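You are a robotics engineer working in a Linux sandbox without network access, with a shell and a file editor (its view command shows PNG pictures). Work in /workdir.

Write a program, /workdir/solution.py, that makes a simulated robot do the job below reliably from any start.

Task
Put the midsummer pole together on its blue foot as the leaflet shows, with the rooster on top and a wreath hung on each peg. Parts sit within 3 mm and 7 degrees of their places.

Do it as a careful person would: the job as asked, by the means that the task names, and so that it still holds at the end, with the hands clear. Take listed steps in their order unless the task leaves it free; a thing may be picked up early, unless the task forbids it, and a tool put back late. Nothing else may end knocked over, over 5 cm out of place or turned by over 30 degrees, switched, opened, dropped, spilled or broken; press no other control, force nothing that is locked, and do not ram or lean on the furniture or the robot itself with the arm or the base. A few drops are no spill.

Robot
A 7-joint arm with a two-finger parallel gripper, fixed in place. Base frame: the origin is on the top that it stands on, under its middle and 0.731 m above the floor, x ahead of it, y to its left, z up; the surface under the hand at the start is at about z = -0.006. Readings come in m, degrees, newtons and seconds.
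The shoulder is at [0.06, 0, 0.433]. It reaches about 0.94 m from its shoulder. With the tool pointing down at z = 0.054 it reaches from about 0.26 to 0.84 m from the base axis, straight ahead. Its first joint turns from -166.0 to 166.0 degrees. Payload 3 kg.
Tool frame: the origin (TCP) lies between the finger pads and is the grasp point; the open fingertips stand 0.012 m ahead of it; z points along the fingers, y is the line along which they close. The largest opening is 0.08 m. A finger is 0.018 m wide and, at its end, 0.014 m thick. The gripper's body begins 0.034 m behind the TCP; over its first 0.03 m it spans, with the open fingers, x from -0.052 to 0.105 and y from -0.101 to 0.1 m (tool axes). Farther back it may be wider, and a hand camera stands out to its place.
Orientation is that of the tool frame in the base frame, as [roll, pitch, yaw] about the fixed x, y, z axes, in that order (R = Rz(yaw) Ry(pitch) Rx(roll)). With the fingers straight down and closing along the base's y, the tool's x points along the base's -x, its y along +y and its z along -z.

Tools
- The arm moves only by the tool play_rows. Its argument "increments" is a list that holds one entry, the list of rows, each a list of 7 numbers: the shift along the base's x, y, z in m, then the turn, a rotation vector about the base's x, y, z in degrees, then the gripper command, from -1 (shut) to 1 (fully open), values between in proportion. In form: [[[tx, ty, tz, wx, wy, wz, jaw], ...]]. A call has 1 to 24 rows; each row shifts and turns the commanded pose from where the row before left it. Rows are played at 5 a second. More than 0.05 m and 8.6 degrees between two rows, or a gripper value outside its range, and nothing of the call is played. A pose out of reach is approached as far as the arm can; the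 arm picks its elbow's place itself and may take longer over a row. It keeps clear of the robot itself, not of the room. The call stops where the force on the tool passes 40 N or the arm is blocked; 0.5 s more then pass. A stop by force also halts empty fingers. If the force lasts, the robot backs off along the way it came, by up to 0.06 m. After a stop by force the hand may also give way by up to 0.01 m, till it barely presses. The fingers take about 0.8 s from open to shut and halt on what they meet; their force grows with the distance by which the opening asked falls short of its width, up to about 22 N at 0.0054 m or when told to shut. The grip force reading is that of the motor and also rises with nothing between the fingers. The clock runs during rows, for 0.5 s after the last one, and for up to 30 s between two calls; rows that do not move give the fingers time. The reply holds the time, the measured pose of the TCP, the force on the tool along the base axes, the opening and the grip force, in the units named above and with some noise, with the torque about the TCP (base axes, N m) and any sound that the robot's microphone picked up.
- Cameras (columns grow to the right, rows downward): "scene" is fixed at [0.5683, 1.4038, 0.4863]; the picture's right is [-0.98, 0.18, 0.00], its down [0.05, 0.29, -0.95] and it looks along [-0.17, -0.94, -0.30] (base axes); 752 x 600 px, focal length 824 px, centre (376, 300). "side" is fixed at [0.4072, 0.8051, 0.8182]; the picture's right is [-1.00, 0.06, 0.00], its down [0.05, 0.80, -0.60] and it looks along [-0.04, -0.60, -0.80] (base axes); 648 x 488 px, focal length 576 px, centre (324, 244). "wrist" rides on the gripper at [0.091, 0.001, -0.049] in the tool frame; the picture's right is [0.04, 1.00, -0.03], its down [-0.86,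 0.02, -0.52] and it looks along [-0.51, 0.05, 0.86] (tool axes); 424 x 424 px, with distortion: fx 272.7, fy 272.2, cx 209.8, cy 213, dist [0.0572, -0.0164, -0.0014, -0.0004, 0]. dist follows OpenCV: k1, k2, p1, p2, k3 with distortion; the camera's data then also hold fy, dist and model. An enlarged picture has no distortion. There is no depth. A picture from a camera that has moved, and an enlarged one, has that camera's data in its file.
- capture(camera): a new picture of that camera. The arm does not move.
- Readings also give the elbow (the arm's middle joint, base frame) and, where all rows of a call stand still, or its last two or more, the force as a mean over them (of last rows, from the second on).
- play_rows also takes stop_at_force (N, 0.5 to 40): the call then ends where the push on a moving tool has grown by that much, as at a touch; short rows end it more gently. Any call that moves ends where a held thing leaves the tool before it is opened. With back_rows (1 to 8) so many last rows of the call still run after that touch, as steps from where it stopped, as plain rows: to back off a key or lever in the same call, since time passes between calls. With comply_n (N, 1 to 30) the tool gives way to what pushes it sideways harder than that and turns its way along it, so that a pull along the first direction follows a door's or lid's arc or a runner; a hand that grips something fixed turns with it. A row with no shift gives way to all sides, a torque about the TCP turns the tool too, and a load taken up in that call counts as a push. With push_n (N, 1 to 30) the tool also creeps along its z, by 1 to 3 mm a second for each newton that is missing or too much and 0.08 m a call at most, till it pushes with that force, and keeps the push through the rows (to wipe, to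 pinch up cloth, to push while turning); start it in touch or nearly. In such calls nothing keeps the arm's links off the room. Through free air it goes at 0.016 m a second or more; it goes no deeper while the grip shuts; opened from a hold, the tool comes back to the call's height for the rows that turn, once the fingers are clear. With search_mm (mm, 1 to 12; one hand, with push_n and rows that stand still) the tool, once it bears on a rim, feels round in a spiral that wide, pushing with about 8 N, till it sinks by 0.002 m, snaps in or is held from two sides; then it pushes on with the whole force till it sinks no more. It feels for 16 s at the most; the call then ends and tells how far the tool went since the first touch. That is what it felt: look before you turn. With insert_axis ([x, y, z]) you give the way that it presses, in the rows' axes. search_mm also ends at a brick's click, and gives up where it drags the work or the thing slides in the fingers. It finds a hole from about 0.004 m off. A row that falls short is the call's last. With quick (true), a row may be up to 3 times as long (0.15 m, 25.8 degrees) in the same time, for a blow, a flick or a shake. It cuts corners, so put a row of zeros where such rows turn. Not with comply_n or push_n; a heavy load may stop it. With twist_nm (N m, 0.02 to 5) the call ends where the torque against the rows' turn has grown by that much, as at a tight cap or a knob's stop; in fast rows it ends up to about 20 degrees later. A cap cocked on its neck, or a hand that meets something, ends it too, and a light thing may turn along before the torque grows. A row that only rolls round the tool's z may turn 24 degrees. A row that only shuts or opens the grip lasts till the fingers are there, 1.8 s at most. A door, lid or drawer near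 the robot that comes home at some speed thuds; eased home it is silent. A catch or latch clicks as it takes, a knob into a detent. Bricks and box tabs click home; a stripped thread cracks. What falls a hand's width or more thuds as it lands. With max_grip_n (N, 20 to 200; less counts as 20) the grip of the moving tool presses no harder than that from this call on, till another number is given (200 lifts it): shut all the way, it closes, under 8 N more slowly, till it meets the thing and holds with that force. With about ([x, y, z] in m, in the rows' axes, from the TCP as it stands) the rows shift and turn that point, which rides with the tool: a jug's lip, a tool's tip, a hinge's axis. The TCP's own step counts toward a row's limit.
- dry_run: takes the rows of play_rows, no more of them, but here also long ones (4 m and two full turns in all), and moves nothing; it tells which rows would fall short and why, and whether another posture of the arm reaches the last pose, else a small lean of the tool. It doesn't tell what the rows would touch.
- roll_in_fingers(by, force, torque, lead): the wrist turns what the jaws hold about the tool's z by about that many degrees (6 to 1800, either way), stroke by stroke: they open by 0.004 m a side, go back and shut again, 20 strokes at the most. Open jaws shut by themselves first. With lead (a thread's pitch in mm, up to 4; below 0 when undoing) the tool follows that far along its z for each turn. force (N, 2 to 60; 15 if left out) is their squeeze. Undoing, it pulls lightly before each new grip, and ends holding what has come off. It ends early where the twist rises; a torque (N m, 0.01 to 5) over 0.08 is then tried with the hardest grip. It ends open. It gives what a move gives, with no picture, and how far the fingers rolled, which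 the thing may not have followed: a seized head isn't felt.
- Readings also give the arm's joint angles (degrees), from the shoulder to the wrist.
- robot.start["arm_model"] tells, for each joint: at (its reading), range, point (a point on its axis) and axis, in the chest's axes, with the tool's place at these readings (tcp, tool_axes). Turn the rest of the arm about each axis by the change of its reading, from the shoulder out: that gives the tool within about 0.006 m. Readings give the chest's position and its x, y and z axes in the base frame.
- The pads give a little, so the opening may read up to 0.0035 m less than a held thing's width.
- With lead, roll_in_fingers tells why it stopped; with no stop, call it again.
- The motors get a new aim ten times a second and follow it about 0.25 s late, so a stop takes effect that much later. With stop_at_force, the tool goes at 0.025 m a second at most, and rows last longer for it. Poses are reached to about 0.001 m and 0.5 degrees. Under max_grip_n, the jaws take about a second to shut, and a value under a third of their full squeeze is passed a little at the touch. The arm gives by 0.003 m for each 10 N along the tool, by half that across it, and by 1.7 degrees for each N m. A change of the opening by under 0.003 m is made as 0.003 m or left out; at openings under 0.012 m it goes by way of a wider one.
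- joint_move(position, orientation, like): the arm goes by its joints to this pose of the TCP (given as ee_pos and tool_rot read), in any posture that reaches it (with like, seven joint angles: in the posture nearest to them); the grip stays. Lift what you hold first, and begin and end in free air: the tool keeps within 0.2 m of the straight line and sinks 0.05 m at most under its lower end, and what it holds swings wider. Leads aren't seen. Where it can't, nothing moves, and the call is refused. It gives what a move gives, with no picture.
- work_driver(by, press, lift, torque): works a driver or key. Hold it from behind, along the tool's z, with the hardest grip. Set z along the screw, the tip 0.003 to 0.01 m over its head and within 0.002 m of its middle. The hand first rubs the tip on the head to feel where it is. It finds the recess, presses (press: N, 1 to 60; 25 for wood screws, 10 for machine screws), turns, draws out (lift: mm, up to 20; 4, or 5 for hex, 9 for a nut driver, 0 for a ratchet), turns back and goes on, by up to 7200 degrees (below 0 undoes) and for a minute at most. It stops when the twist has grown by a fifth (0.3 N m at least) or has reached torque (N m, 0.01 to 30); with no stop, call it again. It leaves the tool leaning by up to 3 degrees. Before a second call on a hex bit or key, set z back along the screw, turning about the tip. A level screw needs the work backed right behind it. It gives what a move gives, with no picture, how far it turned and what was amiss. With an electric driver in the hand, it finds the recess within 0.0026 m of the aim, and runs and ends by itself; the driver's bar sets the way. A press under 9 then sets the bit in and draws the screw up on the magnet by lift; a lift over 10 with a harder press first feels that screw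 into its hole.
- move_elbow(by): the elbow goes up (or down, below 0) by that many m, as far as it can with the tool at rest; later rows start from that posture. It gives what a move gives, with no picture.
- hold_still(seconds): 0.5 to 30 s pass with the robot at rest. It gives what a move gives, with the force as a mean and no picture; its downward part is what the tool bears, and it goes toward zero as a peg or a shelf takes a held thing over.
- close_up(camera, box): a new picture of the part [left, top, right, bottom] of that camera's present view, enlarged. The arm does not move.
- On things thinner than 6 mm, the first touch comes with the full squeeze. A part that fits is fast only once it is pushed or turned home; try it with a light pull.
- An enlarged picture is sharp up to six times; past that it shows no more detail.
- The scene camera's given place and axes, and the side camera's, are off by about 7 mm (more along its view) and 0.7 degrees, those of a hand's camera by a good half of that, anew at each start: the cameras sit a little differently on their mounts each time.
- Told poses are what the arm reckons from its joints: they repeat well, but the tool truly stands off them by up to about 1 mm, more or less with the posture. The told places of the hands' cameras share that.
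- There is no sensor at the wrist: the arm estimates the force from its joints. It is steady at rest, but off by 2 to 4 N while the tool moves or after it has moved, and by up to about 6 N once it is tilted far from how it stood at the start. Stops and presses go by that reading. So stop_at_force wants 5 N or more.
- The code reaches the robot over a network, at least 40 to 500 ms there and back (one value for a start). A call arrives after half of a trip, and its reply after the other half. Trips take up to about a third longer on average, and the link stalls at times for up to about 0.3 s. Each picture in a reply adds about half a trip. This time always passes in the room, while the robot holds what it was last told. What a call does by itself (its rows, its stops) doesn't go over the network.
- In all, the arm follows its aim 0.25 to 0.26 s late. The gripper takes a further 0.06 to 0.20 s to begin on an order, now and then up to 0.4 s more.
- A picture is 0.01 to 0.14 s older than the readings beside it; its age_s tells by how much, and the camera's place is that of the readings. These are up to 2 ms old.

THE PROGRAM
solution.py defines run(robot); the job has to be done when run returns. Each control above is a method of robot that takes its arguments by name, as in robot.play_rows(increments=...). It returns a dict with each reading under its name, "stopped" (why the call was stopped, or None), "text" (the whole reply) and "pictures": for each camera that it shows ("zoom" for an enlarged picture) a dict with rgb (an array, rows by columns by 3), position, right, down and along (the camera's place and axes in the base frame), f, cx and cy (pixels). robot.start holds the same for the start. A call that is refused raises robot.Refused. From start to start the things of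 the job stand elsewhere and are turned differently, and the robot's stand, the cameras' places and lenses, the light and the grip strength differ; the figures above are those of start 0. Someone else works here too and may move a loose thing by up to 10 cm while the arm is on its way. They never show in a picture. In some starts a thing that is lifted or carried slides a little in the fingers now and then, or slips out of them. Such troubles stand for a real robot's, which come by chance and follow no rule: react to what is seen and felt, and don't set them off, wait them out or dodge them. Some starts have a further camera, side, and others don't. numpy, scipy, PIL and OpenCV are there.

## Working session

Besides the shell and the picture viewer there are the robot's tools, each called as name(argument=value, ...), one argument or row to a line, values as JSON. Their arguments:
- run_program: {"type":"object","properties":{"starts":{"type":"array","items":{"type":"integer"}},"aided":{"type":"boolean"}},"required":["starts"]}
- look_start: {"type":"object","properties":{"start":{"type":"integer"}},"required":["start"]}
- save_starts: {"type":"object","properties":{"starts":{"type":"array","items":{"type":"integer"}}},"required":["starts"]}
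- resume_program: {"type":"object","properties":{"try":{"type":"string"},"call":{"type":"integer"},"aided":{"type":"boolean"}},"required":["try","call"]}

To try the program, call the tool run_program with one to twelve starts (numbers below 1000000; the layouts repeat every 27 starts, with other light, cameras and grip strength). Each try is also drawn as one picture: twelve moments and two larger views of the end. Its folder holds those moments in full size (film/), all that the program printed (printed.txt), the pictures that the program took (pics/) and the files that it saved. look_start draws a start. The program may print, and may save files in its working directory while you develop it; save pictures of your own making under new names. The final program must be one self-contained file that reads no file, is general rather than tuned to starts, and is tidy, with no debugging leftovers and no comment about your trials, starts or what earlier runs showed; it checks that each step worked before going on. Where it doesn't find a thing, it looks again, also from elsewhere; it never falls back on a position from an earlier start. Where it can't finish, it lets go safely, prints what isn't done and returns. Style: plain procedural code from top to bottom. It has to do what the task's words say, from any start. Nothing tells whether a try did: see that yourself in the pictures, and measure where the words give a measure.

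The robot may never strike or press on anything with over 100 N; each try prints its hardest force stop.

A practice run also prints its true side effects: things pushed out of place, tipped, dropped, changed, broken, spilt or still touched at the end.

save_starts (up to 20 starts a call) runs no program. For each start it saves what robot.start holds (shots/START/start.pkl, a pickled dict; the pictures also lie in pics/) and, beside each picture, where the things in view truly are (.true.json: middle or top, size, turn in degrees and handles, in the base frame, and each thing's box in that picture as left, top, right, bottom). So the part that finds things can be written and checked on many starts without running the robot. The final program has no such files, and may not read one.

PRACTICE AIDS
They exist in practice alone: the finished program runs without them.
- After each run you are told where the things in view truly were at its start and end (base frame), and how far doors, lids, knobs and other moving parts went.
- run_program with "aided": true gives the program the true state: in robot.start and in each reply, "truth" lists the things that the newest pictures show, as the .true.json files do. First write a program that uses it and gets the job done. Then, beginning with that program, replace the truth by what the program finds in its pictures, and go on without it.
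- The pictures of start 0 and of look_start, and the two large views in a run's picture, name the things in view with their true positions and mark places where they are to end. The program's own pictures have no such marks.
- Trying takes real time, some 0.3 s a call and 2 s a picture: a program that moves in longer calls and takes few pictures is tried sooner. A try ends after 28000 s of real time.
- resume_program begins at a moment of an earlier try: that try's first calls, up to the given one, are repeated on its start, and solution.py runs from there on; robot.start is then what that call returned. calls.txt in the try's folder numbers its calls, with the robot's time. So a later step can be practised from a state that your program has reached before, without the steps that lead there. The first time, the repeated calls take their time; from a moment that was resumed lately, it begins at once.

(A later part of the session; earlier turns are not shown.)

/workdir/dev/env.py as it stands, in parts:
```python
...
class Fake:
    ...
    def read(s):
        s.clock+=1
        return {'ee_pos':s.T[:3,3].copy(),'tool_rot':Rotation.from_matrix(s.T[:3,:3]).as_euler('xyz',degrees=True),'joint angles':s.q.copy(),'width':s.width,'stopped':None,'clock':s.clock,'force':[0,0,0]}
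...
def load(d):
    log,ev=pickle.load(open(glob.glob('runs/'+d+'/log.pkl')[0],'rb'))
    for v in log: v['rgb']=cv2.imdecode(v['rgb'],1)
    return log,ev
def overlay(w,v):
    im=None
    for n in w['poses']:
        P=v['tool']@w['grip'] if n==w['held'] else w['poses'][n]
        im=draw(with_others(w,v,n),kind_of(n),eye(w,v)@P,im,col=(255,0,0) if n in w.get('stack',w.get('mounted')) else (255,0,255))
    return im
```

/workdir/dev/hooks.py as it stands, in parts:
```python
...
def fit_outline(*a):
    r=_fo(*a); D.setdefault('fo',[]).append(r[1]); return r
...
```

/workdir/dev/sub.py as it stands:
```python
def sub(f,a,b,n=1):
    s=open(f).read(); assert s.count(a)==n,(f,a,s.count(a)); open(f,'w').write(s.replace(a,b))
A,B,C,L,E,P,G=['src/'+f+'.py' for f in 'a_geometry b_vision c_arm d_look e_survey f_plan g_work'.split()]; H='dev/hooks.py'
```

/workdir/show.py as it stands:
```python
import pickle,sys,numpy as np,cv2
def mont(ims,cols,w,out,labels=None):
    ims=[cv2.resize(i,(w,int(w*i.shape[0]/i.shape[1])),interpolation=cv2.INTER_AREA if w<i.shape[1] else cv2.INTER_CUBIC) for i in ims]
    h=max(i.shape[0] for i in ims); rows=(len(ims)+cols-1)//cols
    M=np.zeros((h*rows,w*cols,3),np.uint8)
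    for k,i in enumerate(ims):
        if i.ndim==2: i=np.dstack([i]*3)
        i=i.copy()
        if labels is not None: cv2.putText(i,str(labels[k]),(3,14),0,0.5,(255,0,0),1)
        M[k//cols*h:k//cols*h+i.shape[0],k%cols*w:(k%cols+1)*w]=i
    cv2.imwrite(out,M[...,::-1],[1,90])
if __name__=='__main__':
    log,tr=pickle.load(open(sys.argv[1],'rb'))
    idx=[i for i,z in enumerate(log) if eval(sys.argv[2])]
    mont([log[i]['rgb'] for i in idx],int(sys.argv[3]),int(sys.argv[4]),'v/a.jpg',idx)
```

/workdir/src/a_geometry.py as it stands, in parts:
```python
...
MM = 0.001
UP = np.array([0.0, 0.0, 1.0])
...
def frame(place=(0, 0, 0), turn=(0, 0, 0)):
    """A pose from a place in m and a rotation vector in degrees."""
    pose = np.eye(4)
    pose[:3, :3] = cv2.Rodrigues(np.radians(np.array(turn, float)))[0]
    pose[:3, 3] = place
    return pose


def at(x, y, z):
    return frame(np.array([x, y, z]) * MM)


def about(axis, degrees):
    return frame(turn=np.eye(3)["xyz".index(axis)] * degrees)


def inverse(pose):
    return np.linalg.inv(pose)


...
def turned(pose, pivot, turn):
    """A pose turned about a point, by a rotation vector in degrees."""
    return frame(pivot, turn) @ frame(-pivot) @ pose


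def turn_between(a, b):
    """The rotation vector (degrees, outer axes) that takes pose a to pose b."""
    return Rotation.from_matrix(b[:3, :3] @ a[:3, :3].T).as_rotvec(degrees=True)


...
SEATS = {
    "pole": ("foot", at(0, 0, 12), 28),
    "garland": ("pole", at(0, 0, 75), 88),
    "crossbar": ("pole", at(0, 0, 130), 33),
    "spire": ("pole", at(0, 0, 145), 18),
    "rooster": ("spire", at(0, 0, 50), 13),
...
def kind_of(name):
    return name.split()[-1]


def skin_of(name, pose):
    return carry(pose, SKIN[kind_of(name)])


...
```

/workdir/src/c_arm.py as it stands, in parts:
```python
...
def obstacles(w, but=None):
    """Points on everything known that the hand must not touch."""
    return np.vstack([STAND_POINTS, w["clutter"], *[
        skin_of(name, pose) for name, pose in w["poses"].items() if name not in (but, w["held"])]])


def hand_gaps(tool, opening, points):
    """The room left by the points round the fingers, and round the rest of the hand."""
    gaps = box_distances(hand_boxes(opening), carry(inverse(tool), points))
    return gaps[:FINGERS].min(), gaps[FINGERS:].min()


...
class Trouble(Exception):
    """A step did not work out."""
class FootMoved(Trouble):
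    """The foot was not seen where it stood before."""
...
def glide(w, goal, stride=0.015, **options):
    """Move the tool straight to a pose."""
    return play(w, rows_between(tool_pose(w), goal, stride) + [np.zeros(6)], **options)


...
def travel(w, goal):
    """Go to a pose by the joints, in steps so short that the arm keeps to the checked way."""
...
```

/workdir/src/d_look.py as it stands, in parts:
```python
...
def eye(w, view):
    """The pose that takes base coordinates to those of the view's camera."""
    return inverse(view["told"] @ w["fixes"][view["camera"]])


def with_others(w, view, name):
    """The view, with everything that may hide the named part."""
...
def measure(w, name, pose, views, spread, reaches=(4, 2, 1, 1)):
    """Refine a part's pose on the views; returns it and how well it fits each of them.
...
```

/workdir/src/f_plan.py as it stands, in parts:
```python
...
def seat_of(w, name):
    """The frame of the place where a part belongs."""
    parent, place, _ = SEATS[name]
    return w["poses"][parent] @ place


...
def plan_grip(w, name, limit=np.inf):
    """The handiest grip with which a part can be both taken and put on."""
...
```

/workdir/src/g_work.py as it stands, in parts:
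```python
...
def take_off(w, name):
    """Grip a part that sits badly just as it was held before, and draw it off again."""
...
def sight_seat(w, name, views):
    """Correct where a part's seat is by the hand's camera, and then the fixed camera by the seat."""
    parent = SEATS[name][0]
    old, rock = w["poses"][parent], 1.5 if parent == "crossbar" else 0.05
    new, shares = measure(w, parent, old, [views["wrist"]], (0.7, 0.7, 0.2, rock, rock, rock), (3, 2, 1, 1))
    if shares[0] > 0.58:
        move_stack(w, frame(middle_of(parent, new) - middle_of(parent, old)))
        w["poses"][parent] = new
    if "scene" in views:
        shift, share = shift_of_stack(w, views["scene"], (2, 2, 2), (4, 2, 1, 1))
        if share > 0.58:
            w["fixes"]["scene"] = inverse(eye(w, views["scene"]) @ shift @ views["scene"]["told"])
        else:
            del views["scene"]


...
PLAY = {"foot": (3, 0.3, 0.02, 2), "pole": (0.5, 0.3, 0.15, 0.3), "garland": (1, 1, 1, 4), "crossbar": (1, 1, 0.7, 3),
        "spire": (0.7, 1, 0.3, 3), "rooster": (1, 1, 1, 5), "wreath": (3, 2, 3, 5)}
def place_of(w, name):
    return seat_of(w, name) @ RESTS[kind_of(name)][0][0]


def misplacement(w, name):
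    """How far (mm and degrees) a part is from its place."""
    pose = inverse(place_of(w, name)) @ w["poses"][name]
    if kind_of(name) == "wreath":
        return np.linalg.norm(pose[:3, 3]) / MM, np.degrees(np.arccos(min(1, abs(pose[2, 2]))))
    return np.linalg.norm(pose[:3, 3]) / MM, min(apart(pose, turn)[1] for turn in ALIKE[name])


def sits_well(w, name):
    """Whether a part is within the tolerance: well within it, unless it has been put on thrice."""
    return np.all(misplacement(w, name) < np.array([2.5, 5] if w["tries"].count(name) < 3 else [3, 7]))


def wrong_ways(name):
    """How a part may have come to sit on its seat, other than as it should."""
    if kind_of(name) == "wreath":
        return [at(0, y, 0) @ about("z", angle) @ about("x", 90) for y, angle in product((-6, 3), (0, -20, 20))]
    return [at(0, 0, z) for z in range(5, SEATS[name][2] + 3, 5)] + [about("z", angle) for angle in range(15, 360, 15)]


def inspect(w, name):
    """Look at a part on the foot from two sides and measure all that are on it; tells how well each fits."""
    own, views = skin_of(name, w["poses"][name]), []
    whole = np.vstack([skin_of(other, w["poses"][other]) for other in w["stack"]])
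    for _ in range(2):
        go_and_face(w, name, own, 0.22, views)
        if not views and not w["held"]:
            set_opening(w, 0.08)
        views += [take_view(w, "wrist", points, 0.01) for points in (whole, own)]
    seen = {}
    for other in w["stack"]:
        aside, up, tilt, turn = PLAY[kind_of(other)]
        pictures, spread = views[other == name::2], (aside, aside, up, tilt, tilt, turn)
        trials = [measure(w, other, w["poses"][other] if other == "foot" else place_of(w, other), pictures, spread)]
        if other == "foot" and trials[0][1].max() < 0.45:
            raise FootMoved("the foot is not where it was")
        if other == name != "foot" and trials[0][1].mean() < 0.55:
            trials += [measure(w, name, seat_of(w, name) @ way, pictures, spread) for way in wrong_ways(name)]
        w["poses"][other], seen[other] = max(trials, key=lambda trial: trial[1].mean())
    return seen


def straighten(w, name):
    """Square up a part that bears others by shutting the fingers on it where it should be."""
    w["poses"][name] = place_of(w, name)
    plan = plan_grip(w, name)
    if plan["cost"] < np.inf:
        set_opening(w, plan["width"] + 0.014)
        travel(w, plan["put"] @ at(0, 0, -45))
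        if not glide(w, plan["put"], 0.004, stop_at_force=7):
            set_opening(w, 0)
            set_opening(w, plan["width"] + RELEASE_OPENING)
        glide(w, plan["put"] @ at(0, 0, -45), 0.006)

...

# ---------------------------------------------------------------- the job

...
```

run_program(
  starts=[1,11,2,6],
  aided=true,
)

```text
start 1: the program ran to its end; ended at 799 s after 507 calls; force stops 0; side effects: none; picture: runs/018_start1/film.png
truly, at the start (base frame, m): pole foot middle [0.422, -0.24, 0.022], turned -78.0 degrees; leafy pole middle [0.363, -0.134, 0.083], turned -118.0 degrees; spoked garland middle [0.293, 0.014, 0.009], turned -62.0 degrees; leafy crossbar middle [0.226, -0.171, 0.009], turned 137.0 degrees; pole spire middle [0.538, -0.378, 0.033], turned 150.0 degrees; gilt rooster middle [0.645, -0.376, 0.023], turned -76.0 degrees; flower wreath middle [0.455, -0.411, 0.028], turned 126.0 degrees; flower wreath middle [0.517, -0.481, 0.028], turned 124.0 degrees; midsummer pole board middle [0.406, -0.253, 0.009], turned -48.0 degrees
truly, at the end (base frame, m): pole foot middle [0.422, -0.24, 0.022], turned -78.0 degrees; leafy pole middle [0.422, -0.24, 0.095], turned -168.0 degrees; spoked garland middle [0.422, -0.24, 0.096], turned 12.0 degrees; leafy crossbar middle [0.433, -0.237, 0.151], turned 102.0 degrees; pole spire middle [0.423, -0.24, 0.19], turned 12.0 degrees; gilt rooster middle [0.423, -0.24, 0.23], turned 101.0 degrees; flower wreath middle [0.455, -0.298, 0.136], turned -78.0 degrees; flower wreath middle [0.428, -0.173, 0.136], turned 102.0 degrees; midsummer pole board middle [0.406, -0.253, 0.009], turned -48.0 degrees; midsummer pole leaflet middle [0.727, -0.068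, 0.128], turned -52.0 degrees
truly, parts that move: disc player play key slides from 0 (shut) to 2 (open) mm: -0 at the start, -0 to -0 on the way, -0 at the end; disc player lid turns from 0 (shut) to 75 (open) degrees: -0 at the start, -0 to -0 on the way, -0 at the end; radio tuning dial turns from 0 (shut) to 280 (open) degrees: 35 at the start, 35 to 35 on the way, 35 at the end

start 11: the program ran to its end; ended at 921 s after 659 calls; force stops 0; side effects: none; picture: runs/018_start11/film.png
truly, at the start (base frame, m): pole foot middle [0.388, 0.153, 0.018], turned 18.0 degrees; leafy pole middle [0.258, 0.224, 0.08], turned -95.0 degrees; spoked garland middle [0.488, 0.238, 0.005], turned -82.0 degrees; leafy crossbar middle [0.207, 0.132, 0.006], turned 170.0 degrees; pole spire middle [0.606, 0.247, 0.03], turned -131.0 degrees; gilt rooster middle [0.629, 0.167, 0.019], turned -73.0 degrees; flower wreath middle [0.558, 0.098, 0.024], turned 163.0 degrees; flower wreath middle [0.64, 0.124, 0.024], turned -179.0 degrees; midsummer pole board middle [0.399, 0.171, 0.005], turned 1.0 degrees
truly, at the end (base frame, m): pole foot middle [0.388, 0.153, 0.018], turned 18.0 degrees; leafy pole middle [0.387, 0.154, 0.092], turned -72.0 degrees; spoked garland middle [0.386, 0.154, 0.092], turned -162.0 degrees; leafy crossbar middle [0.375, 0.153, 0.148], turned -73.0 degrees; pole spire middle [0.384, 0.158, 0.187], turned -162.0 degrees; gilt rooster middle [0.382, 0.16, 0.226], turned -75.0 degrees; flower wreath middle [0.349, 0.211, 0.128], turned 100.0 degrees; flower wreath middle [0.64, 0.124, 0.024], turned -179.0 degrees; midsummer pole board middle [0.399, 0.171, 0.005], turned 1.0 degrees; midsummer pole leaflet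 middle [0.457, 0.495, 0.125], turned 11.0 degrees
truly, parts that move: disc player play key slides from 0 (shut) to 2 (open) mm: -0 at the start, -0 to -0 on the way, -0 at the end
the spire did not sit well
the pole did not sit well
the pole did not sit well
the pole did not sit well
the pole did not sit well
the crossbar did not sit well
the garland did not sit well
the crossbar did not sit well
the crossbar did not sit well
the crossbar did not sit well
the crossbar did not sit well
the garland did not sit well

start 2: the program ran to its end; ended at 729 s after 521 calls; force stops 0; side effects: none; picture: runs/018_start2/film.png
truly, at the start (base frame, m): pole foot middle [0.459, 0.092, 0.021], turned -172.0 degrees; leafy pole middle [0.33, 0.176, 0.082], turned 82.0 degrees; spoked garland middle [0.556, 0.151, 0.008], turned -146.0 degrees; leafy crossbar middle [0.281, 0.045, 0.008], turned -178.0 degrees; pole spire middle [0.709, 0.138, 0.032], turned 106.0 degrees; gilt rooster middle [0.629, 0.199, 0.022], turned -10.0 degrees; flower wreath middle [0.606, 0.031, 0.027], turned 161.0 degrees; flower wreath middle [0.703, 0.033, 0.027], turned 171.0 degrees; midsummer pole board middle [0.468, 0.116, 0.008], turned -2.0 degrees
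truly, at the end (base frame, m): pole foot middle [0.459, 0.092, 0.021], turned -172.0 degrees; leafy pole middle [0.46, 0.092, 0.094], turned -172.0 degrees; spoked garland middle [0.459, 0.091, 0.095], turned -82.0 degrees; leafy crossbar middle [0.461, 0.081, 0.15], turned 8.0 degrees; pole spire middle [0.46, 0.092, 0.189], turned 96.0 degrees; gilt rooster middle [0.459, 0.092, 0.229], turned 6.0 degrees; flower wreath middle [0.399, 0.065, 0.135], turned -172.0 degrees; flower wreath middle [0.526, 0.081, 0.135], turned 8.0 degrees; midsummer pole board middle [0.468, 0.116, 0.008], turned -2.0 degrees
truly, parts that move: disc player play key slides from 0 (shut) to 2 (open) mm: -0 at the start, -0 to -0 on the way, -0 at the end

start 6: the program ran to its end; ended at 657 s after 515 calls; force stops 0; side effects: none; picture: runs/018_start6/film.png
truly, at the start (base frame, m): pole foot middle [0.378, 0.144, 0.017], turned 124.0 degrees; leafy pole middle [0.579, 0.196, 0.078], turned 124.0 degrees; spoked garland middle [0.68, 0.234, 0.004], turned -178.0 degrees; leafy crossbar middle [0.519, 0.305, 0.004], turned 21.0 degrees; pole spire middle [0.283, 0.001, 0.028], turned -17.0 degrees; gilt rooster middle [0.231, -0.091, 0.012], turned -179.0 degrees; flower wreath middle [0.27, 0.077, 0.023], turned 41.0 degrees; flower wreath middle [0.2, 0.017, 0.023], turned 41.0 degrees; midsummer pole board middle [0.415, 0.135, 0.004], turned -139.0 degrees; pocket diary middle [0.829, 0.126, -0.001], turned -67.0 degrees
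truly, at the end (base frame, m): pole foot middle [0.379, 0.145, 0.017], turned 124.0 degrees; leafy pole middle [0.38, 0.145, 0.09], turned -54.0 degrees; spoked garland middle [0.38, 0.146, 0.091], turned 125.0 degrees; leafy crossbar middle [0.389, 0.151, 0.146], turned 126.0 degrees; pole spire middle [0.38, 0.145, 0.185], turned 39.0 degrees; gilt rooster middle [0.381, 0.145, 0.225], turned 129.0 degrees; flower wreath middle [0.433, 0.103, 0.13], turned 125.0 degrees; flower wreath middle [0.358, 0.209, 0.131], turned 125.0 degrees; midsummer pole board middle [0.416, 0.136, 0.004], turned -140.0 degrees; midsummer pole leaflet middle [0.595, -0.145, 0.123], turned -133.0 degrees
truly, parts that move: disc player play key slides from 0 (shut) to 2 (open) mm: -0 at the start, -0 to -0 on the way, -0 at the end; disc player lid turns from 0 (shut) to 75 (open) degrees: -0 at the start, -0 to -0 on the way, -0 at the end
```

```bash
cd /workdir && cat runs/018_start11/out.txt | cut -c1-230 | sed -n '3,75p'
```

```text
[102] locate pole [-0.3  0.1  0.5] [-0.1 -0.1 -0.7] [0.83 0.81] cpu 1
[102]   plan 0.6 h215 t-15 h262 t-15 [  0.    -1.04 146.86] cpu 0
[126]   picked, width 8.3 [ 0.4 -0.7  1.3] [-0.1  0.3  0.2]
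[129]   e7 grip [ 1.  0.1 -1.1] [-0.3 -0.2 -0.1] 1 [0.73 0.8 ]  w[-0.2 -1.3 -0.2]0.78 s[0.2 1.3 0.2]0.84 p[0. 0. 0.]0.78 at [-34.5 -0.5 48.8]
[135]   e9 grip [-0.6 -0.2 0.4] [ 0.  0. -0.1] 1 [0.77 0.82]  s[-0.1 -0.2 -0.2]0.81 p[-0.1 0.1 0.1]0.74 at [ 0.2 0. 32.5]
     stop 147.3 stopped in row 6 [0.1, 0.2, 0.3] [0.5 0.5 1.7]
[163]   e10 inspect pole err [-0.8 -0.8  0.7] [-0.3 -0.1  0. ] fo[0.71 0.72] po[0.82 0.83]1.3/0
      true: po[ 0  0 12]-90
[171] locate garland [-0.5 -0.7  1.1] [-0.   0.  -0.6] [0.66 0.65] cpu 3
[171]   plan 16.9 h248 t45 h172 t45 [ 0.    2.47 15.46] cpu 2
[197]   picked, width 53.1 [-0.4  0.3  3.4] [-0.6 -0.1 -0.3]
[204]   e15 grip [-0.4 -0.8 0.1] [-0.1 -0.4 0.4] 1 [0.68 0.74]  w[ 1.1 -0.8 0.4]0.74 s[ 0.8 -0.9 2.7]0.84 p[ 0.2 -0.2 0. ]0.80 at [ -0.5  0.2 107.4]
[210]   e17 grip [0. 0. 0.] [0.2 0.1 0.2] 1 [0.7  0.75]  s[ 0.9 -0.4 0.1]0.83 p[0. 0. 0.]0.88 at [-0.4 0.3 93.3]
[221]   e19 grip [0. 0. 0.] [ 0. -0.1 0.3] 1 [0.72 0.74]  s[ 1.2 -0.6 0. ]0.71 p[-0.2 0.3 0. ]0.84 at [ 0.7 0.2 58.8]
     stop 227.9 stopped in row 8 [-2.0, 2.3, 2.6] [ 0.5 0.2 55.9]
[230]   e21 grip [ 0.3 0. -0.2] [-0.1 -0.2 0. ] 1 [0.73 0.73]  s[ 1.1 -0.4 0. ]0.72 p[0.8 0. 0. ]0.86 at [-0.5 0.3 57.7]
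     stop 243.4 stopped in row 6 [-1.1, 2.6, 2.5] [0.1 0.1 1.3]
[262]   e22 inspect garland err [-0.4 -0.9  1.2] [ 0.2  0.5 -0.8] fo[0.73 0.66] po[0.82 0.81]1.2/0 ga[0.74 0.73]0.5/1
      true: ga[ 0  0 87]-179
facing cpu 28
[296] locate crossbar [0.3 0.3 0.7] [-0.  -0.1 -0.8] [0.78 0.81] cpu 1
[296]   plan 7.9 h137 t30 h256 t30 [-40.25  -0.    17.36] cpu 1
[334]   picked, width 17.2 [-0.  -0.5  2.1] [-0.1 -0.   0.2]
[348]   e27 grip [ 0.5 -0.5 -0.2] [-0.3 -0.1 0.4] 1 [0.69 0.77]  w[-0.6 1.  0.4]0.69 s[ 1. -0.8 1.5]0.85 p[-0.5 1.1 0. ]0.71 at [ 2.1 -34.1 53.3]
[354]   e29 grip [ 0.  0. -0.1] [0.1 0.1 0. ] 1 [0.76 0.77]  s[ 1.4 -0.6 0.1]0.73 p[0. 0. 0.]0.00 at [ 0.3 0.2 37.9]
     stop 367.0 stopped in row 7 [-1.0, -0.7, 0.4] [-0.1 1.1 1. ]
[383]   e30 inspect crossbar err [-0.3 -0.4  0.6] [-0.3  0.3 -0.8] fo[0.73 0.67] po[0.81 0.79]0.5/0 ga[0.77 0.72]0.6/0 cr[0.74 0.81]0.3/0
      true: cr[  1   0 142]0
[392] locate spire [ 0.3 -0.2  0.4] [-0.2 -0.1 -0.9] [0.83 0.84] cpu 1
[392]   plan 0.1 h263 t0 h232 t0 [ 0. -0. 40.] cpu 0
[412]   picked, width 11.9 [ 0.1 -0.9  1.5] [-0.3  0.1 -3.4]
[420]   e35 grip [-0.3 -0.6 -0.3] [-0.2 0.4 -3. ] 1 [0.78 0.8 ]  w[ 0.5 -0.4 -0.2]0.72 s[0.9 0.3 1.8]0.77 p[ 0.3 -0.1 0. ]0.73 at [-18.5 -30.7 38.6]
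[427]   e37 grip [0.8 0.2 0.3] [-0.1 0.4 -0.3] 1 [0.73 0.65]  s[1.1 0. 0.2]0.85 p[-0.7 -0.2 0. ]0.66 at [ 0.7 0.3 23.1]
     stop 438.7 stopped in row 7 [-2.3, -0.5, 1.4] [-0.1 0.9 0.5]
[453]   e38 inspect spire err [-0.7 -0.3  0.2] [ 0.   0.5 -0.6] fo[0.65 0.68] po[0.62 0.  ]0.3/0 ga[0.72 0.75]0.3/1 cr[0.77 0.74]1.4/0 sp[0.84 0.86]1.8/1
      true: sp[  0   1 158]-89
[464] locate rooster [-0.5 -0.8  0.5] [ 0.   0.  -0.9] [0.6  0.55] cpu 1
[464]   plan 2.6 h90 t0 h84 t0 [10.  0. 36.] cpu 0
[484]   picked, width 11.2 [ 0.2 -1.5  0.5] [ 0.1 -0.2  0.6]
[488]   e43 grip [ 1.4 0. -0.3] [-0.1 0.7 -1. ] 31 [0.52 0.57]  w[-0.5 0.7 0.1]0.75 s[ 4.2 -2.2 1.3]0.83 p[-0.1 -0.5 0. ]0.65 at [-0.6 35.3 33. ]
[497]   e45 grip [-0.4 -0.1 0.1] [ 0. -0.5 0.2] 31 [0.51 0.57]  s[ 2.5 -1.  1.2]0.81 p[ 0.3 -0.3 0.1]0.71 at [ 0.9 -0.1 17.5]
     stop 510.6 stopped in row 8 [-0.9, 0.2, 1.8] [-0.2 1.3 0.6]
[524]   e46 inspect rooster err [-0.4  0.   0.5] [ 0.6  0.1 -0.7] fo[0.69 0.7 ] po[0.   0.66]0.2/0 ga[0.75 0.7 ]1.1/0 cr[0.78 0.76]0.1/0 sp[0.65 0.61]1.0/0 ro[0.74 0.55]1.1/1
      true: ro[  1   1 207]0
[536] locate first wreath [-1.3 -0.8  1.7] [-0.3 -2.8 -0.7] [0.75 0.69] cpu 1
[536]   plan 9.6 h330 t-12 h248 t60 [19.15 13.93  0.  ] cpu 6
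[566]   picked, width 8.9 [-0.5 -0.3  1. ] [-1.2 -3.9 -0.1]
[582]   e51 grip [ 1.5 -0.2 -1.1] [-0.1 1.8 -0.3] 1 [0.73 0.78]  w[0.8 0. 1.8]0.77 s[-3.  0.4 -1.9]0.67 p[ 0.3 -0.1 0. ][-0.3 -0.9 -0.2]0.86 at [ -0.7 -38.9  8.2]
[588]   e53 grip [-0.5 0.1 -0.1] [-0.5 -1.3 0. ] 1 [0.78 0.77]  s[-1.9 0.5 -0.6]0.68 p[-0.2 0.2 -0.1][-0.1 -0.4 -0.1]0.87 at [ -0.8 -23.  6.8]
[616]   e54 inspect first wreath err [-0.3 -0.5  0.7] [-4.6 -1.6  2.3] fo[0.73 0.55] po[0.44 0.48]0.8/0 ga[0.73 0.72]1.5/1 cr[0.77 0.76]2.4/2 sp[0.45 0.48]3.7/2 ro[0.6  0.63]0.9/2 fi[0.81 0.8 ]2.3/1
      true: fi[-68 -19 131]176 se[103 232  26]-106
[629]   e55 inspect spire err [-0.2 -1.2 -0.2] [-0.7  0.3  1.5] fo[0.71 0.73] po[0.26 0.36]1.5/0 ga[0.71 0.66]3.4/1 cr[0.79 0.81]5.2/2 sp[0.55 0.47]6.4/3 ro[0.24 0.22]0.8/6 fi[0.76 0.75]1.9/1
      true: sp[ -5   0 158]-89
[629]   plan inf cpu 1
the spire did not sit well
[643]   e56 inspect pole err [ 0.7 -1.5  0.7] [-0.1  0.  44. ] fo[0.62 0.68] po[0.67 0.38]0.8/45 ga[0.6  0.63]1.9/3 cr[0.13 0.01]1.4/4 sp[0.51 0.31]4.2/17 ro[0.44 0.52]2.8/7 fi[0.09 0.  ]5.6/1
      true: po[-1 -1 13]0
[643]   plan inf cpu 1
the pole did not sit well
[656]   e57 inspect pole err [ 1.  -1.8  0.6] [  0.    0.2 -31. ] fo[0.71 0.66] po[0.58 0.5 ]0.9/30 ga[0.62 0.3 ]2.0/1 cr[0.04 0.05]1.2/3 sp[0.26 0.44]3.7/1 ro[0.47 0.4 ]4.4/4 fi[0.09 0.07]3.3/2
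      true: po[-1 -1 13]0
[656]   plan inf cpu 1
the pole did not sit well
[665]   e58 inspect pole err [ 0.6 -2.1  0.5] [ 0.1  0.1 29.1] fo[0.69 0.66] po[0.54 0.45]1.0/30 ga[0.44 0.61]2.0/5 cr[0.09 0.03]0.1/3 sp[0.58 0.19]2.8/7 ro[0.59 0.2 ]4.4/6 fi[0.   0.09]5.5/3
      true: po[-1 -1 13]0
[665]   plan inf cpu 1
the pole did not sit well
[678]   e59 inspect pole err [ 0.4 -1.9  0.4] [-0.1 -0.  14.1] fo[0.65 0.67] po[0.75 0.5 ]1.2/15 ga[0.46 0.68]1.6/12 cr[0.03 0.  ]1.2/1 sp[0.66 0.17]2.3/15 ro[0.36 0.27]4.2/13 fi[0.   0.04]4.3/3
      true: po[-1 -1 13]0
[678]   plan inf cpu 1
the pole did not sit well
[691]   e60 inspect pole err [ 0.4 -1.2  0.1] [-0.   0.  -0.9] fo[0.66 0.65] po[0.69 0.63]1.5/0 ga[0.42 0.59]1.3/1 cr[0.7  0.72]2.8/2 sp[0.64 0.7 ]4.2/2 ro[0.63 0.53]1.5/3 fi[0.71 0.74]2.2/1
      true: po[-1 -1 13]0
```

```bash
cd /workdir && for s in 1 2 6; do echo == $s; sed -n '/locate garland/,/inspect garland/p' runs/018_start$s/out.txt | cut -c1-200; grep -E "inspect (second|first|roo)" runs/018_start$s/out.txt | cut -c1-260; done
```

```text
== 1
[201] locate garland [-0.1  0.2  0.6] [ 0.  -0.   0.1] [0.69 0.75] cpu 3
[201]   plan 12.8 h79 t45 h189 t45 [ 1.45  2.   15.46] cpu 1
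[235]   picked, width 53.6 [ 0.3 -0.6  0.5] [ 0.1 -0.1  0.3]
[244]   e15 grip [ 0.2 0.3 -0.9] [-0.2 -0.5 -0.6] 1 [0.79 0.77]  w[ 1.2 0.1 -0.4]0.79 s[-1.2 -0.7 2.3]0.90 p[-0.1 -0.1 0. ]0.83 at [ -0.3 -1.1 109.3]
[251]   e17 grip [-0.5 0.  0.3] [0.2 0.1 0.2] 1 [0.66 0.78]  s[ 0.1 -0.5 0.1]0.90 p[ 0. -0.1 0. ]0.89 at [ 0.7 -0.1 93. ]
[263]   e19 grip [0.1 0.1 0. ] [-0.4 0. -0.1] 1 [0.74 0.77]  s[ 0.5 -0.8 0. ]0.82 p[ 0. -0.2 0. ]0.87 at [ 0.3 0. 58.5]
     stop 278.6 stopped in row 7 [-0.3, 1.1, 2.3] [0.5 0.1 0.5]
[299]   e20 inspect garland err [-0.   0.5  0.8] [ 0.1 -0.3  0.3] fo[0.88 0.76] po[0.83 0.87]0.5/0 ga[0.8  0.79]0.8/0
[614]   e44 inspect rooster err [ 0.3 -0.4 -0.3] [-0.9 -0.5  0. ] fo[0.78 0.83] po[0.   0.64]0.2/0 ga[0.77 0.77]0.7/1 cr[0.85 0.84]0.7/1 sp[0.58 0.69]0.4/1 ro[0.74 0.56]1.2/3
[696]   e52 inspect first wreath err [0.6 0.3 0.3] [3.1 1.  0.2] fo[0.81 0.72] po[0.   0.73]0.4/0 ga[0.73 0.72]1.3/1 cr[0.77 0.77]1.1/2 sp[0.67 0.72]1.2/0 ro[0.63 0.59]0.3/1 fi[0.78 0.8 ]1.7/1
[797]   e64 inspect second wreath err [0.  0.8 0.4] [-1.2 -0.2 -0.2] fo[0.77 0.71] po[0.   0.74]0.5/0 ga[0.75 0.76]0.5/0 cr[0.78 0.78]0.9/0 sp[0.77 0.69]0.7/1 ro[0.66 0.61]0.5/3 fi[0.75 0.75]0.6/1 se[0.82 0.81]0.9/1
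== 2
[177] locate garland [ 1.  -0.   0.4] [-0.   0.   0.5] [0.59 0.61] cpu 3
[177]   plan 18.0 h233 t45 h300 t45 [-2.   -1.45 15.46] cpu 1
[200]   picked, width 53.5 [0.6 0.7 0.9] [-0.1 -0.1  0.2]
[207]   e15 grip [-0.1 0.2 -0.2] [ 0.1 -0.4 -0.4] 1 [0.72 0.71]  w[-1.1 0.2 -0.2]0.71 s[ 0.1 -1.2 3.2]0.89 p[-0.7 -0.2 0. ]0.81 at [ 0.8  0. 108. ]
[212]   e17 grip [ 0.1 0. -0.1] [ 0. -0.2 -0.1] 1 [0.72 0.71]  s[-1. -0.6 0. ]0.92 p[0.5 0.1 0. ]0.78 at [-0.7 0.6 93.3]
[223]   e19 grip [-0.9 0.1 0.6] [0. 0.6 0.1] 1 [0.7  0.73]  s[-0.2 -0.8 0.7]0.88 p[-0.4 0.2 0.1]0.83 at [ 0.  0.1 57.6]
     stop 236.5 stopped in row 7 [-1.6, 0.7, -1.3] [ 0.2 -0.3 -0.4]
[263]   e20 inspect garland err [ 0.5 -0.4  0.4] [ 0.2 -0.2 -0. ] fo[0.7  0.65] po[0.75 0.75]0.5/0 ga[0.72 0.69]0.7/0
[526]   e44 inspect rooster err [ 0.4 -0.   0.3] [-0.   0.8  0.6] fo[0.6  0.71] po[0.   0.56]0.3/0 ga[0.71 0.69]0.9/0 cr[0.74 0.75]0.6/0 sp[0.55 0.  ]0.8/2 ro[0.75 0.56]0.6/2
[622]   e52 inspect first wreath err [-0.   0.2  0.1] [ 0.5 -4.2 -0.7] fo[0.72 0.52] po[0.4  0.59]0.8/0 ga[0.66 0.62]1.2/1 cr[0.7  0.69]2.0/3 sp[0.4  0.52]2.4/0 ro[0.5  0.61]2.3/2 fi[0.71 0.73]2.2/1
[708]   e60 inspect second wreath err [ 0.6  0.8 -1. ] [-0.6  0.2  0.3] fo[0.46 0.71] po[0.3  0.47]0.7/0 ga[0.67 0.7 ]1.6/0 cr[0.65 0.71]2.1/1 sp[0.29 0.34]3.5/2 ro[0.66 0.54]4.2/5 fi[0.72 0.72]1.9/2 se[0.73 0.72]0.7/2
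[728]   e62 inspect rooster err [ 0.8 -0.5 -0.5] [0.2 0.6 0.5] fo[0.72 0.61] po[0.41 0.52]0.5/0 ga[0.64 0.62]1.2/1 cr[0.71 0.72]1.0/1 sp[0. 0.]0.0/0 ro[0.6  0.67]1.4/2 fi[0.65 0.63]2.5/1 se[0.69 0.75]1.6/1
== 6
[143] locate garland [-0.1 -0.4 -0.6] [0.  0.  0.3] [0.72 0.69] cpu 3
[143]   plan 12.8 h269 t45 h207 t45 [ 0.76 -2.35 15.46] cpu 1
[167]   picked, width 53.5 [-0.1  0.6 -0.2] [0.  0.  0.5]
[172]   e15 grip [ 1.6 0.1 -0.9] [0. 0.4 0.3] 1 [0.68 0.69]  w[0.3 0.1 0.6]0.80 s[-0.1 1.4 2.6]0.63 p[0.2 0. 0. ]0.80 at [ -0.5  0.2 109.1]
[177]   e17 grip [-0.3 0.  0.1] [ 0.1 -0.2 -0.1] 1 [0.71 0.73]  s[0.1 1.4 0.4]0.72 p[ 0.  0.2 -0.1]0.84 at [-0.3 -0.6 92.6]
[186]   e19 grip [-0.2 0.  0.2] [-0.2 0. -0.1] 1 [0.7  0.72]  s[0.1 1.7 0. ]0.77 p[ 0. -0.2 0. ]0.86 at [-0.3 0.3 58.8]
     stop 199.3 stopped in row 8 [0.7, 2.0, -0.3] [0.2 0.2 0.8]
[216]   e20 inspect garland err [ 0.4  0.1 -0.2] [-0.1  0.1  0.4] fo[0.86 0.7 ] po[0.66 0.71]0.5/0 ga[0.72 0.72]0.5/0
[448]   e46 inspect rooster err [ 0.8 -0.1 -1.7] [-0.3 -0.1  0.2] fo[0.7 0.8] po[0.59 0.  ]0.1/0 ga[0.67 0.71]0.7/2 cr[0.81 0.78]0.7/2 sp[0.6  0.67]1.2/2 ro[0.6  0.65]1.0/2
[546]   e54 inspect first wreath err [-0.2 -0.4 -0.9] [ 2.3  2.3 -0.6] fo[0.78 0.66] po[0.   0.68]0.3/0 ga[0.69 0.64]1.4/1 cr[0.72 0.68]1.7/2 sp[0.72 0.74]1.7/3 ro[0.75 0.47]1.9/1 fi[0.67 0.74]1.5/0
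[656]   e64 inspect second wreath err [ 0.  0. -1.] [0.8 0.7 0.5] fo[0.7  0.82] po[0. 0.]0.0/0 ga[0.7  0.74]1.1/1 cr[0.68 0.57]0.5/1 sp[0.63 0.59]0.8/2 ro[0.67 0.74]0.5/3 fi[0.75 0.  ]1.8/3 se[0.79 0.76]1.3/1
```

```bash
cd /workdir && cat runs/018_start11/out.txt | cut -c1-200 | sed -n '76,90p'; cat > dev/t13.py <<'EOF'
exec(open('dev/env.py').read())
log,ev=load('018_start2')
fn,w,a,tr=ev[61]; print(fn)
ids=[v['id'] for v in log if v['tag'].startswith('inspect:second')]; print(ids)
ims=[cv2.resize(overlay(w,log[i]),(636,636)) for i in ids[::2]]
cv2.imwrite('v/a.jpg',np.hstack(ims)[...,::-1])
EOF
python3 - < dev/t13.py
```

```text
[698]   e61 inspect garland err [-0.6 -0.3  0.6] [-1.3  0.  -1.1] fo[0.66 0.74] po[0.5  0.46]1.3/0 ga[0.67 0.69]1.9/2 cr[0.82 0.77]3.3/3 sp[0.7  0.54]6.0/1 ro[0.53 0.65]2.3/4 fi[0.72 0.76]3.2/1
      true: ga[-1 -1 87]-89
[708]   e62 inspect crossbar err [-0.9 -1.1  0.2] [-2.  -0.3 -1.3] fo[0.65 0.66] po[0.44 0.36]0.9/0 ga[0.66 0.64]3.0/1 cr[0.79 0.84]5.0/2 sp[0.09 0.04]1.8/1 ro[0.32 0.05]5.2/3 fi[0.77 0.77]2.0/2
      true: cr[ -3   0 143]0
[708]   plan 18.0 h88 t45 h88 t45 [38.47 -0.   20.96] cpu 0
the crossbar did not sit well
[747]   e63 inspect garland err [ 0.3 -0.4  1. ] [-1.5 -0.6 -1.1] fo[0.69 0.71] po[0.41 0.45]1.1/0 ga[0.72 0.71]2.7/2 cr[0.78 0.78]4.6/3 sp[0.62 0.47]6.5/1 ro[0.57 0.63]1.7/4 fi[0.76 0.74]2.1/3
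      true: ga[-2 -3 87]-89
[747]   plan inf cpu 0
the garland did not sit well
[754]   e64 inspect garland err [ 0.4 -0.4  1.1] [-1.4 -0.7 -1.1] fo[0.73 0.68] po[0.52 0.29]0.8/0 ga[0.7 0.7]2.4/2 cr[0.8  0.61]2.9/3 sp[0.52 0.66]5.6/1 ro[0.66 0.58]2.0/4 fi[0.75 0.71]3.3/4
      true: ga[-2 -3 87]-89
[769]   e65 inspect crossbar err [-0.7 -0.8  1.3] [-2.5 -0.9 -0.7] fo[0.67 0.66] po[0.46 0.59]1.4/0 ga[0.74 0.71]2.6/1 cr[0.85 0.77]3.9/3 sp[0.6  0.57]3.3/2 ro[0.58 0.56]3.5/4 fi[0.76 0.79]1.2/4
      true: cr[ -4  -2 142]0
[769]   plan inf cpu 0
inspect
[105, 106, 107, 108]
```

View /workdir/v/a.jpg

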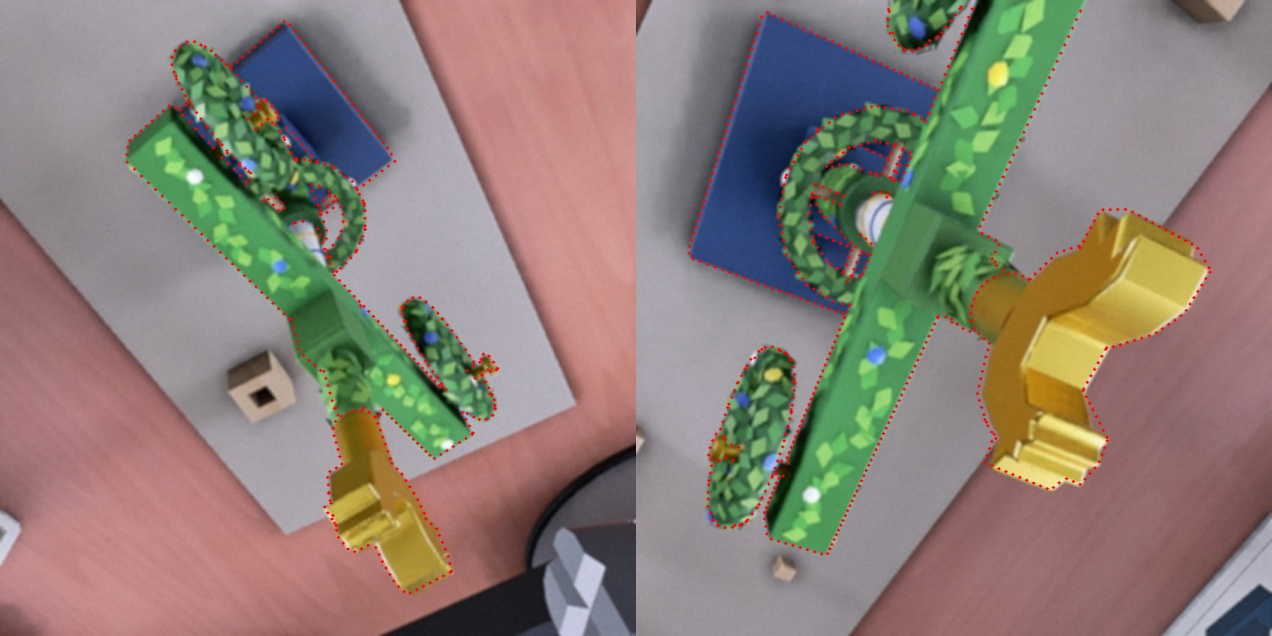

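```bash
cd /workdir && python3 - <<'EOF'
exec(open('dev/sub.py').read())
s=open(G).read()
a=s.index('def wrong_ways(name):'); b=s.index('# ---------------------------------------------------------------- the job')
s=s[:a]+'''def wrong_ways(name):
    """How a part may have come to sit on its seat, other than as it should."""
    if kind_of(name) == "wreath":
        return [at(0, y, 0) @ about("z", angle) @ about("x", 90) for y, angle in product((-6, 3), (0, -20, 20))]
    spins = {"garland": range(10, 90, 10), "rooster": range(15, 360, 15)}.get(name, [])
    return [at(0, 0, z) for z in range(5, SEATS[name][2] + 3, 5)] + [about("z", angle) for angle in spins]


def stack_up(w, lean):
    """Take all that is on the foot to be just in its place, but for a lean of the pole in its socket."""
    for name in w["stack"][1:]:
        w["poses"][name] = place_of(w, name) @ frame(turn=np.r_[lean, 0] * (name == "pole"))


def fit_stack(w, views):
    """Fit the foot's pose and the pole's lean to two views; returns how far the first one is off."""
    stack_up(w, (0, 0))
    foot = w["poses"]["foot"]
    entries = [{**with_others(w, view, name), "pose": inverse(foot) @ w["poses"][name], "first": view is views[0]}
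               for name in w["stack"][:6] for view in views]

    def placed(x, entry):
        pose = turned(entry["pose"], SEATS["pole"][1][:3, 3], np.r_[x[4:6], 0] * (entry["kind"] != "foot"))
        return eye(w, entry) @ frame(x[6:] * MM * entry["first"]) @ foot @ frame(x[:3] * MM, UP * x[3]) @ pose

    x, shares = fit_outline(entries, placed, (3, 3, 0.3, 2, 1, 1, 0.8, 0.8, 0.8), (8, 5, 3, 2, 1, 1))
    if shares[:2].min() < 0.35 and shares.reshape(-1, 2).max(0).min() < 0.55:
        raise FootMoved("the foot is not where it was")
    w["poses"]["foot"] = foot @ frame(x[:3] * MM, UP * x[3])
    stack_up(w, x[4:6])
    return frame(x[6:] * MM)


def inspect(w, name):
    """Look at a part on the foot from two sides and measure all that are on it; tells how well each fits."""
    own, views = skin_of(name, w["poses"][name]), []
    whole = np.vstack([skin_of(other, w["poses"][other]) for other in w["stack"]])
    for _ in range(2):
        go_and_face(w, name, own, 0.22, views)
        if not views and not w["held"]:
            set_opening(w, 0.08)
        views += [take_view(w, "wrist", points, 0.012) for points in (whole, own)]
    slack, seen = fit_stack(w, views[::2]), {}
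    for view in views[:2]:
        view["told"] = inverse(slack) @ view["told"]
    for other in w["stack"][1:]:
        aside, up, tilt, turn = PLAY[kind_of(other)]
        pictures, spread = views[other == name::2], (aside, aside, up, tilt, tilt, turn)
        trials = [measure(w, other, w["poses"][other] if other == "pole" else place_of(w, other), pictures, spread)]
        if other == name and trials[0][1].mean() < 0.55:
            trials += [measure(w, name, seat_of(w, name) @ way, pictures, spread) for way in wrong_ways(name)]
        if other != "pole" or name == "pole":
            w["poses"][other], seen[other] = max(trials, key=lambda trial: trial[1].mean() + 0.04 * (trial is trials[0]))
    return seen


def straighten(w, name):
    """Square up a part, and the pole under it, by shutting the fingers on it where it should be."""
    stack_up(w, (0, 0))
    plan = plan_grip(w, name)
    if plan["cost"] < np.inf:
        spare = np.clip(hand_gaps(plan["put"], plan["width"], obstacles(w, but=name))[0], 0.008, 0.024)
        set_opening(w, plan["width"] + spare)
        travel(w, plan["put"] @ at(0, 0, -45))
        if not glide(w, plan["put"], 0.004, stop_at_force=7):
            set_opening(w, 0)
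            set_opening(w, plan["width"] + spare)
        glide(w, plan["put"] @ at(0, 0, -45), 0.006)


def check(w, name):
    """Make sure that a part sits as it should, and that the loose ones on top still do."""
    seen = inspect(w, name)
    for other in w["done"][4:]:
        if seen[other].max() > 0 and not (seen[other].max() > 0.4 and sits_well(w, other)):
            w["done"].remove(other)
    if seen[name].mean() < 0.4:
        w["stack"].remove(name)
        del w["poses"][name]
        raise Trouble(f"the {name} is not on its seat")
    if not sits_well(w, name):
        take_off(w, name)
        raise Trouble(f"the {name} did not sit well")
    if len(w["done"]) == len(SEATS) - 1 and w["tries"].count("straighten") < 2:
        for part, limit, handle in (("crossbar", 5, "crossbar"), ("pole", 0.7, "rooster")):
            if misplacement(w, part)[1] > limit:
                w["tries"].append("straighten")
                straighten(w, handle)
                raise Trouble(f"the {part} was not straight")
    w["done"].append(name)


'''+s[b:]
open(G,'w').write(s)
sub(G,'''    old, rock = w["poses"][parent], 1.5 if parent == "crossbar" else 0.05
    new, shares = measure(w, parent, old, [views["wrist"]], (0.7, 0.7, 0.2, rock, rock, rock), (3, 2, 1, 1))''','''    old, (aside, rock) = w["poses"][parent], (1.5, 1.5) if parent == "crossbar" else (0.7, 0.05)
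    new, shares = measure(w, parent, old, [views["wrist"]], (aside, aside, 0.2, rock, rock, rock), (3 + rock, 2, 1, 1))''')
EOF
cat > dev/t15.py <<'EOF'
# replay inspect events
exec(open('dev/env.py').read())
def go_and_face(*a): pass
def set_opening(*a): pass
for d in DD:
    log,ev=load(d); ids=[v['id'] for v in log if 'inspect' in v['tag']]; it=iter(ids)
    def take_view(*a): return dict(log[next(it)])
    for i,(fn,w,a,tr) in enumerate(ev):
        if fn!='inspect': continue
        if a[0] not in NN: [next(it) for _ in range(4)]; continue
        t=time.time(); r=inspect(w,a[0])
        print(d[4:],i,a[0][:6],'lean',turn_between(np.eye(4),inverse(w['poses']['foot'])@w['poses']['pole']),' '.join('%s%s'%(m[:2],sh)+'%.1f/%.0f'%misplacement(w,m) for m,sh in r.items()),'%.0fs'%(time.time()-t))
EOF
(echo "DD=['018_start11','018_start2','018_start1','018_start6'];NN=['spire','rooster','first wreath','second wreath']"; cat dev/t15.py) | python3 -
```

```text
start11 38 spire lean [-0.57  0.04 -0.  ] ga[0.72 0.77]0.8/1 cr[0.77 0.75]0.2/0 sp[0.83 0.85]0.6/1 1s
start11 46 rooste lean [-0.08  0.24  0.  ] ga[0.75 0.71]0.9/0 cr[0.79 0.77]0.2/0 sp[0.61 0.68]0.4/0 ro[0.75 0.54]1.0/1 1s
start11 54 first  lean [-0.44 -1.86 -0.  ] ga[0.76 0.74]0.6/1 cr[0.79 0.78]0.6/1 sp[0.67 0.73]0.6/1 ro[0.6  0.63]0.6/2 fi[0.8 0.8]1.6/1 1s
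start11 55 spire lean [-0.38 -2.3  -0.  ] ga[0.72 0.71]0.4/1 cr[0.8  0.82]0.4/0 sp[0.78 0.79]0.3/1 ro[0.6  0.62]0.5/1 fi[0.77 0.75]1.2/1 1s
start2 36 spire lean [-0.34  0.21  0.  ] ga[0.67 0.66]0.5/1 cr[0.81 0.78]0.8/0 sp[0.8  0.74]0.2/5 1s
start2 44 rooste lean [-0.08  0.01 -0.  ] ga[0.71 0.66]0.6/0 cr[0.75 0.76]0.3/0 sp[0.65 0.  ]0.1/1 ro[0.77 0.56]0.6/2 1s
start2 52 first  lean [ 0.07 -1.72 -0.  ] ga[0.65 0.61]0.5/1 cr[0.68 0.7 ]1.2/2 sp[0.64 0.66]0.4/3 ro[0.5  0.62]0.7/1 fi[0.7  0.73]1.8/1 1s
start2 60 second lean [-0.01  0.24 -0.  ] ga[0.62 0.67]0.9/0 cr[0.67 0.74]1.0/1 sp[0.62 0.65]0.4/3 ro[0.65 0.52]0.7/1 fi[0.72 0.71]1.7/2 se[0.74 0.71]0.9/2 1s
start2 61 spire lean [-0.14  0.41  0.  ] ga[0.59 0.66]0.8/1 cr[0.67 0.73]0.3/1 sp[0.8  0.74]0.4/3 ro[0.59 0.55]0.3/1 fi[0.66 0.7 ]1.4/1 se[0.78 0.67]1.0/1 1s
start2 62 rooste lean [-0.21  0.36 -0.  ] ga[0.65 0.63]0.5/1 cr[0.73 0.7 ]0.6/1 sp[0. 0.]0.0/0 ro[0.6  0.67]0.3/2 fi[0.67 0.63]1.7/1 se[0.71 0.75]1.1/1 1s
start1 36 spire lean [ 0.26  0.05 -0.  ] ga[0.78 0.78]0.8/1 cr[0.82 0.85]0.3/1 sp[0.84 0.84]0.7/0 1s
start1 44 rooste lean [0.13 0.08 0.  ] ga[0.76 0.77]0.5/1 cr[0.86 0.83]0.5/1 sp[0.   0.67]0.3/1 ro[0.76 0.55]0.9/1 1s
start1 52 first  lean [ 0.24 -0.87 -0.  ] ga[0.72 0.74]0.7/1 cr[0.77 0.78]0.5/1 sp[0.74 0.75]0.3/0 ro[0.64 0.58]0.5/1 fi[0.79 0.8 ]1.8/0 1s
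start1 64 second lean [ 0.44  0.06 -0.  ] ga[0.75 0.75]0.6/0 cr[0.77 0.77]0.4/0 sp[0.82 0.7 ]0.3/1 ro[0.65 0.6 ]0.7/3 fi[0.76 0.75]0.9/1 se[0.82 0.81]1.0/1 1s
start6 36 spire lean [ 0.06 -0.18  0.  ] ga[0.66 0.69]0.5/1 cr[0.76 0.75]0.2/1 sp[0.78 0.75]0.2/3 1s
start6 46 rooste lean [ 0.09 -0.17 -0.  ] ga[0.67 0.71]0.4/1 cr[0.79 0.77]0.1/1 sp[0.67 0.71]0.6/1 ro[0.61 0.65]0.6/2 1s
start6 54 first  lean [ 0.15 -0.76 -0.  ] ga[0.68 0.65]0.9/1 cr[0.75 0.67]0.7/1 sp[0.76 0.73]0.9/2 ro[0.75 0.46]1.0/2 fi[0.67 0.74]1.3/0 1s
start6 64 second lean [ 0.18 -0.17 -0.  ] ga[0.72 0.74]0.5/0 cr[0.68 0.65]0.3/1 sp[0.   0.66]0.5/0 ro[0.72 0.75]0.6/4 fi[0.74 0.  ]1.3/2 se[0.77 0.76]1.2/1 1s
```

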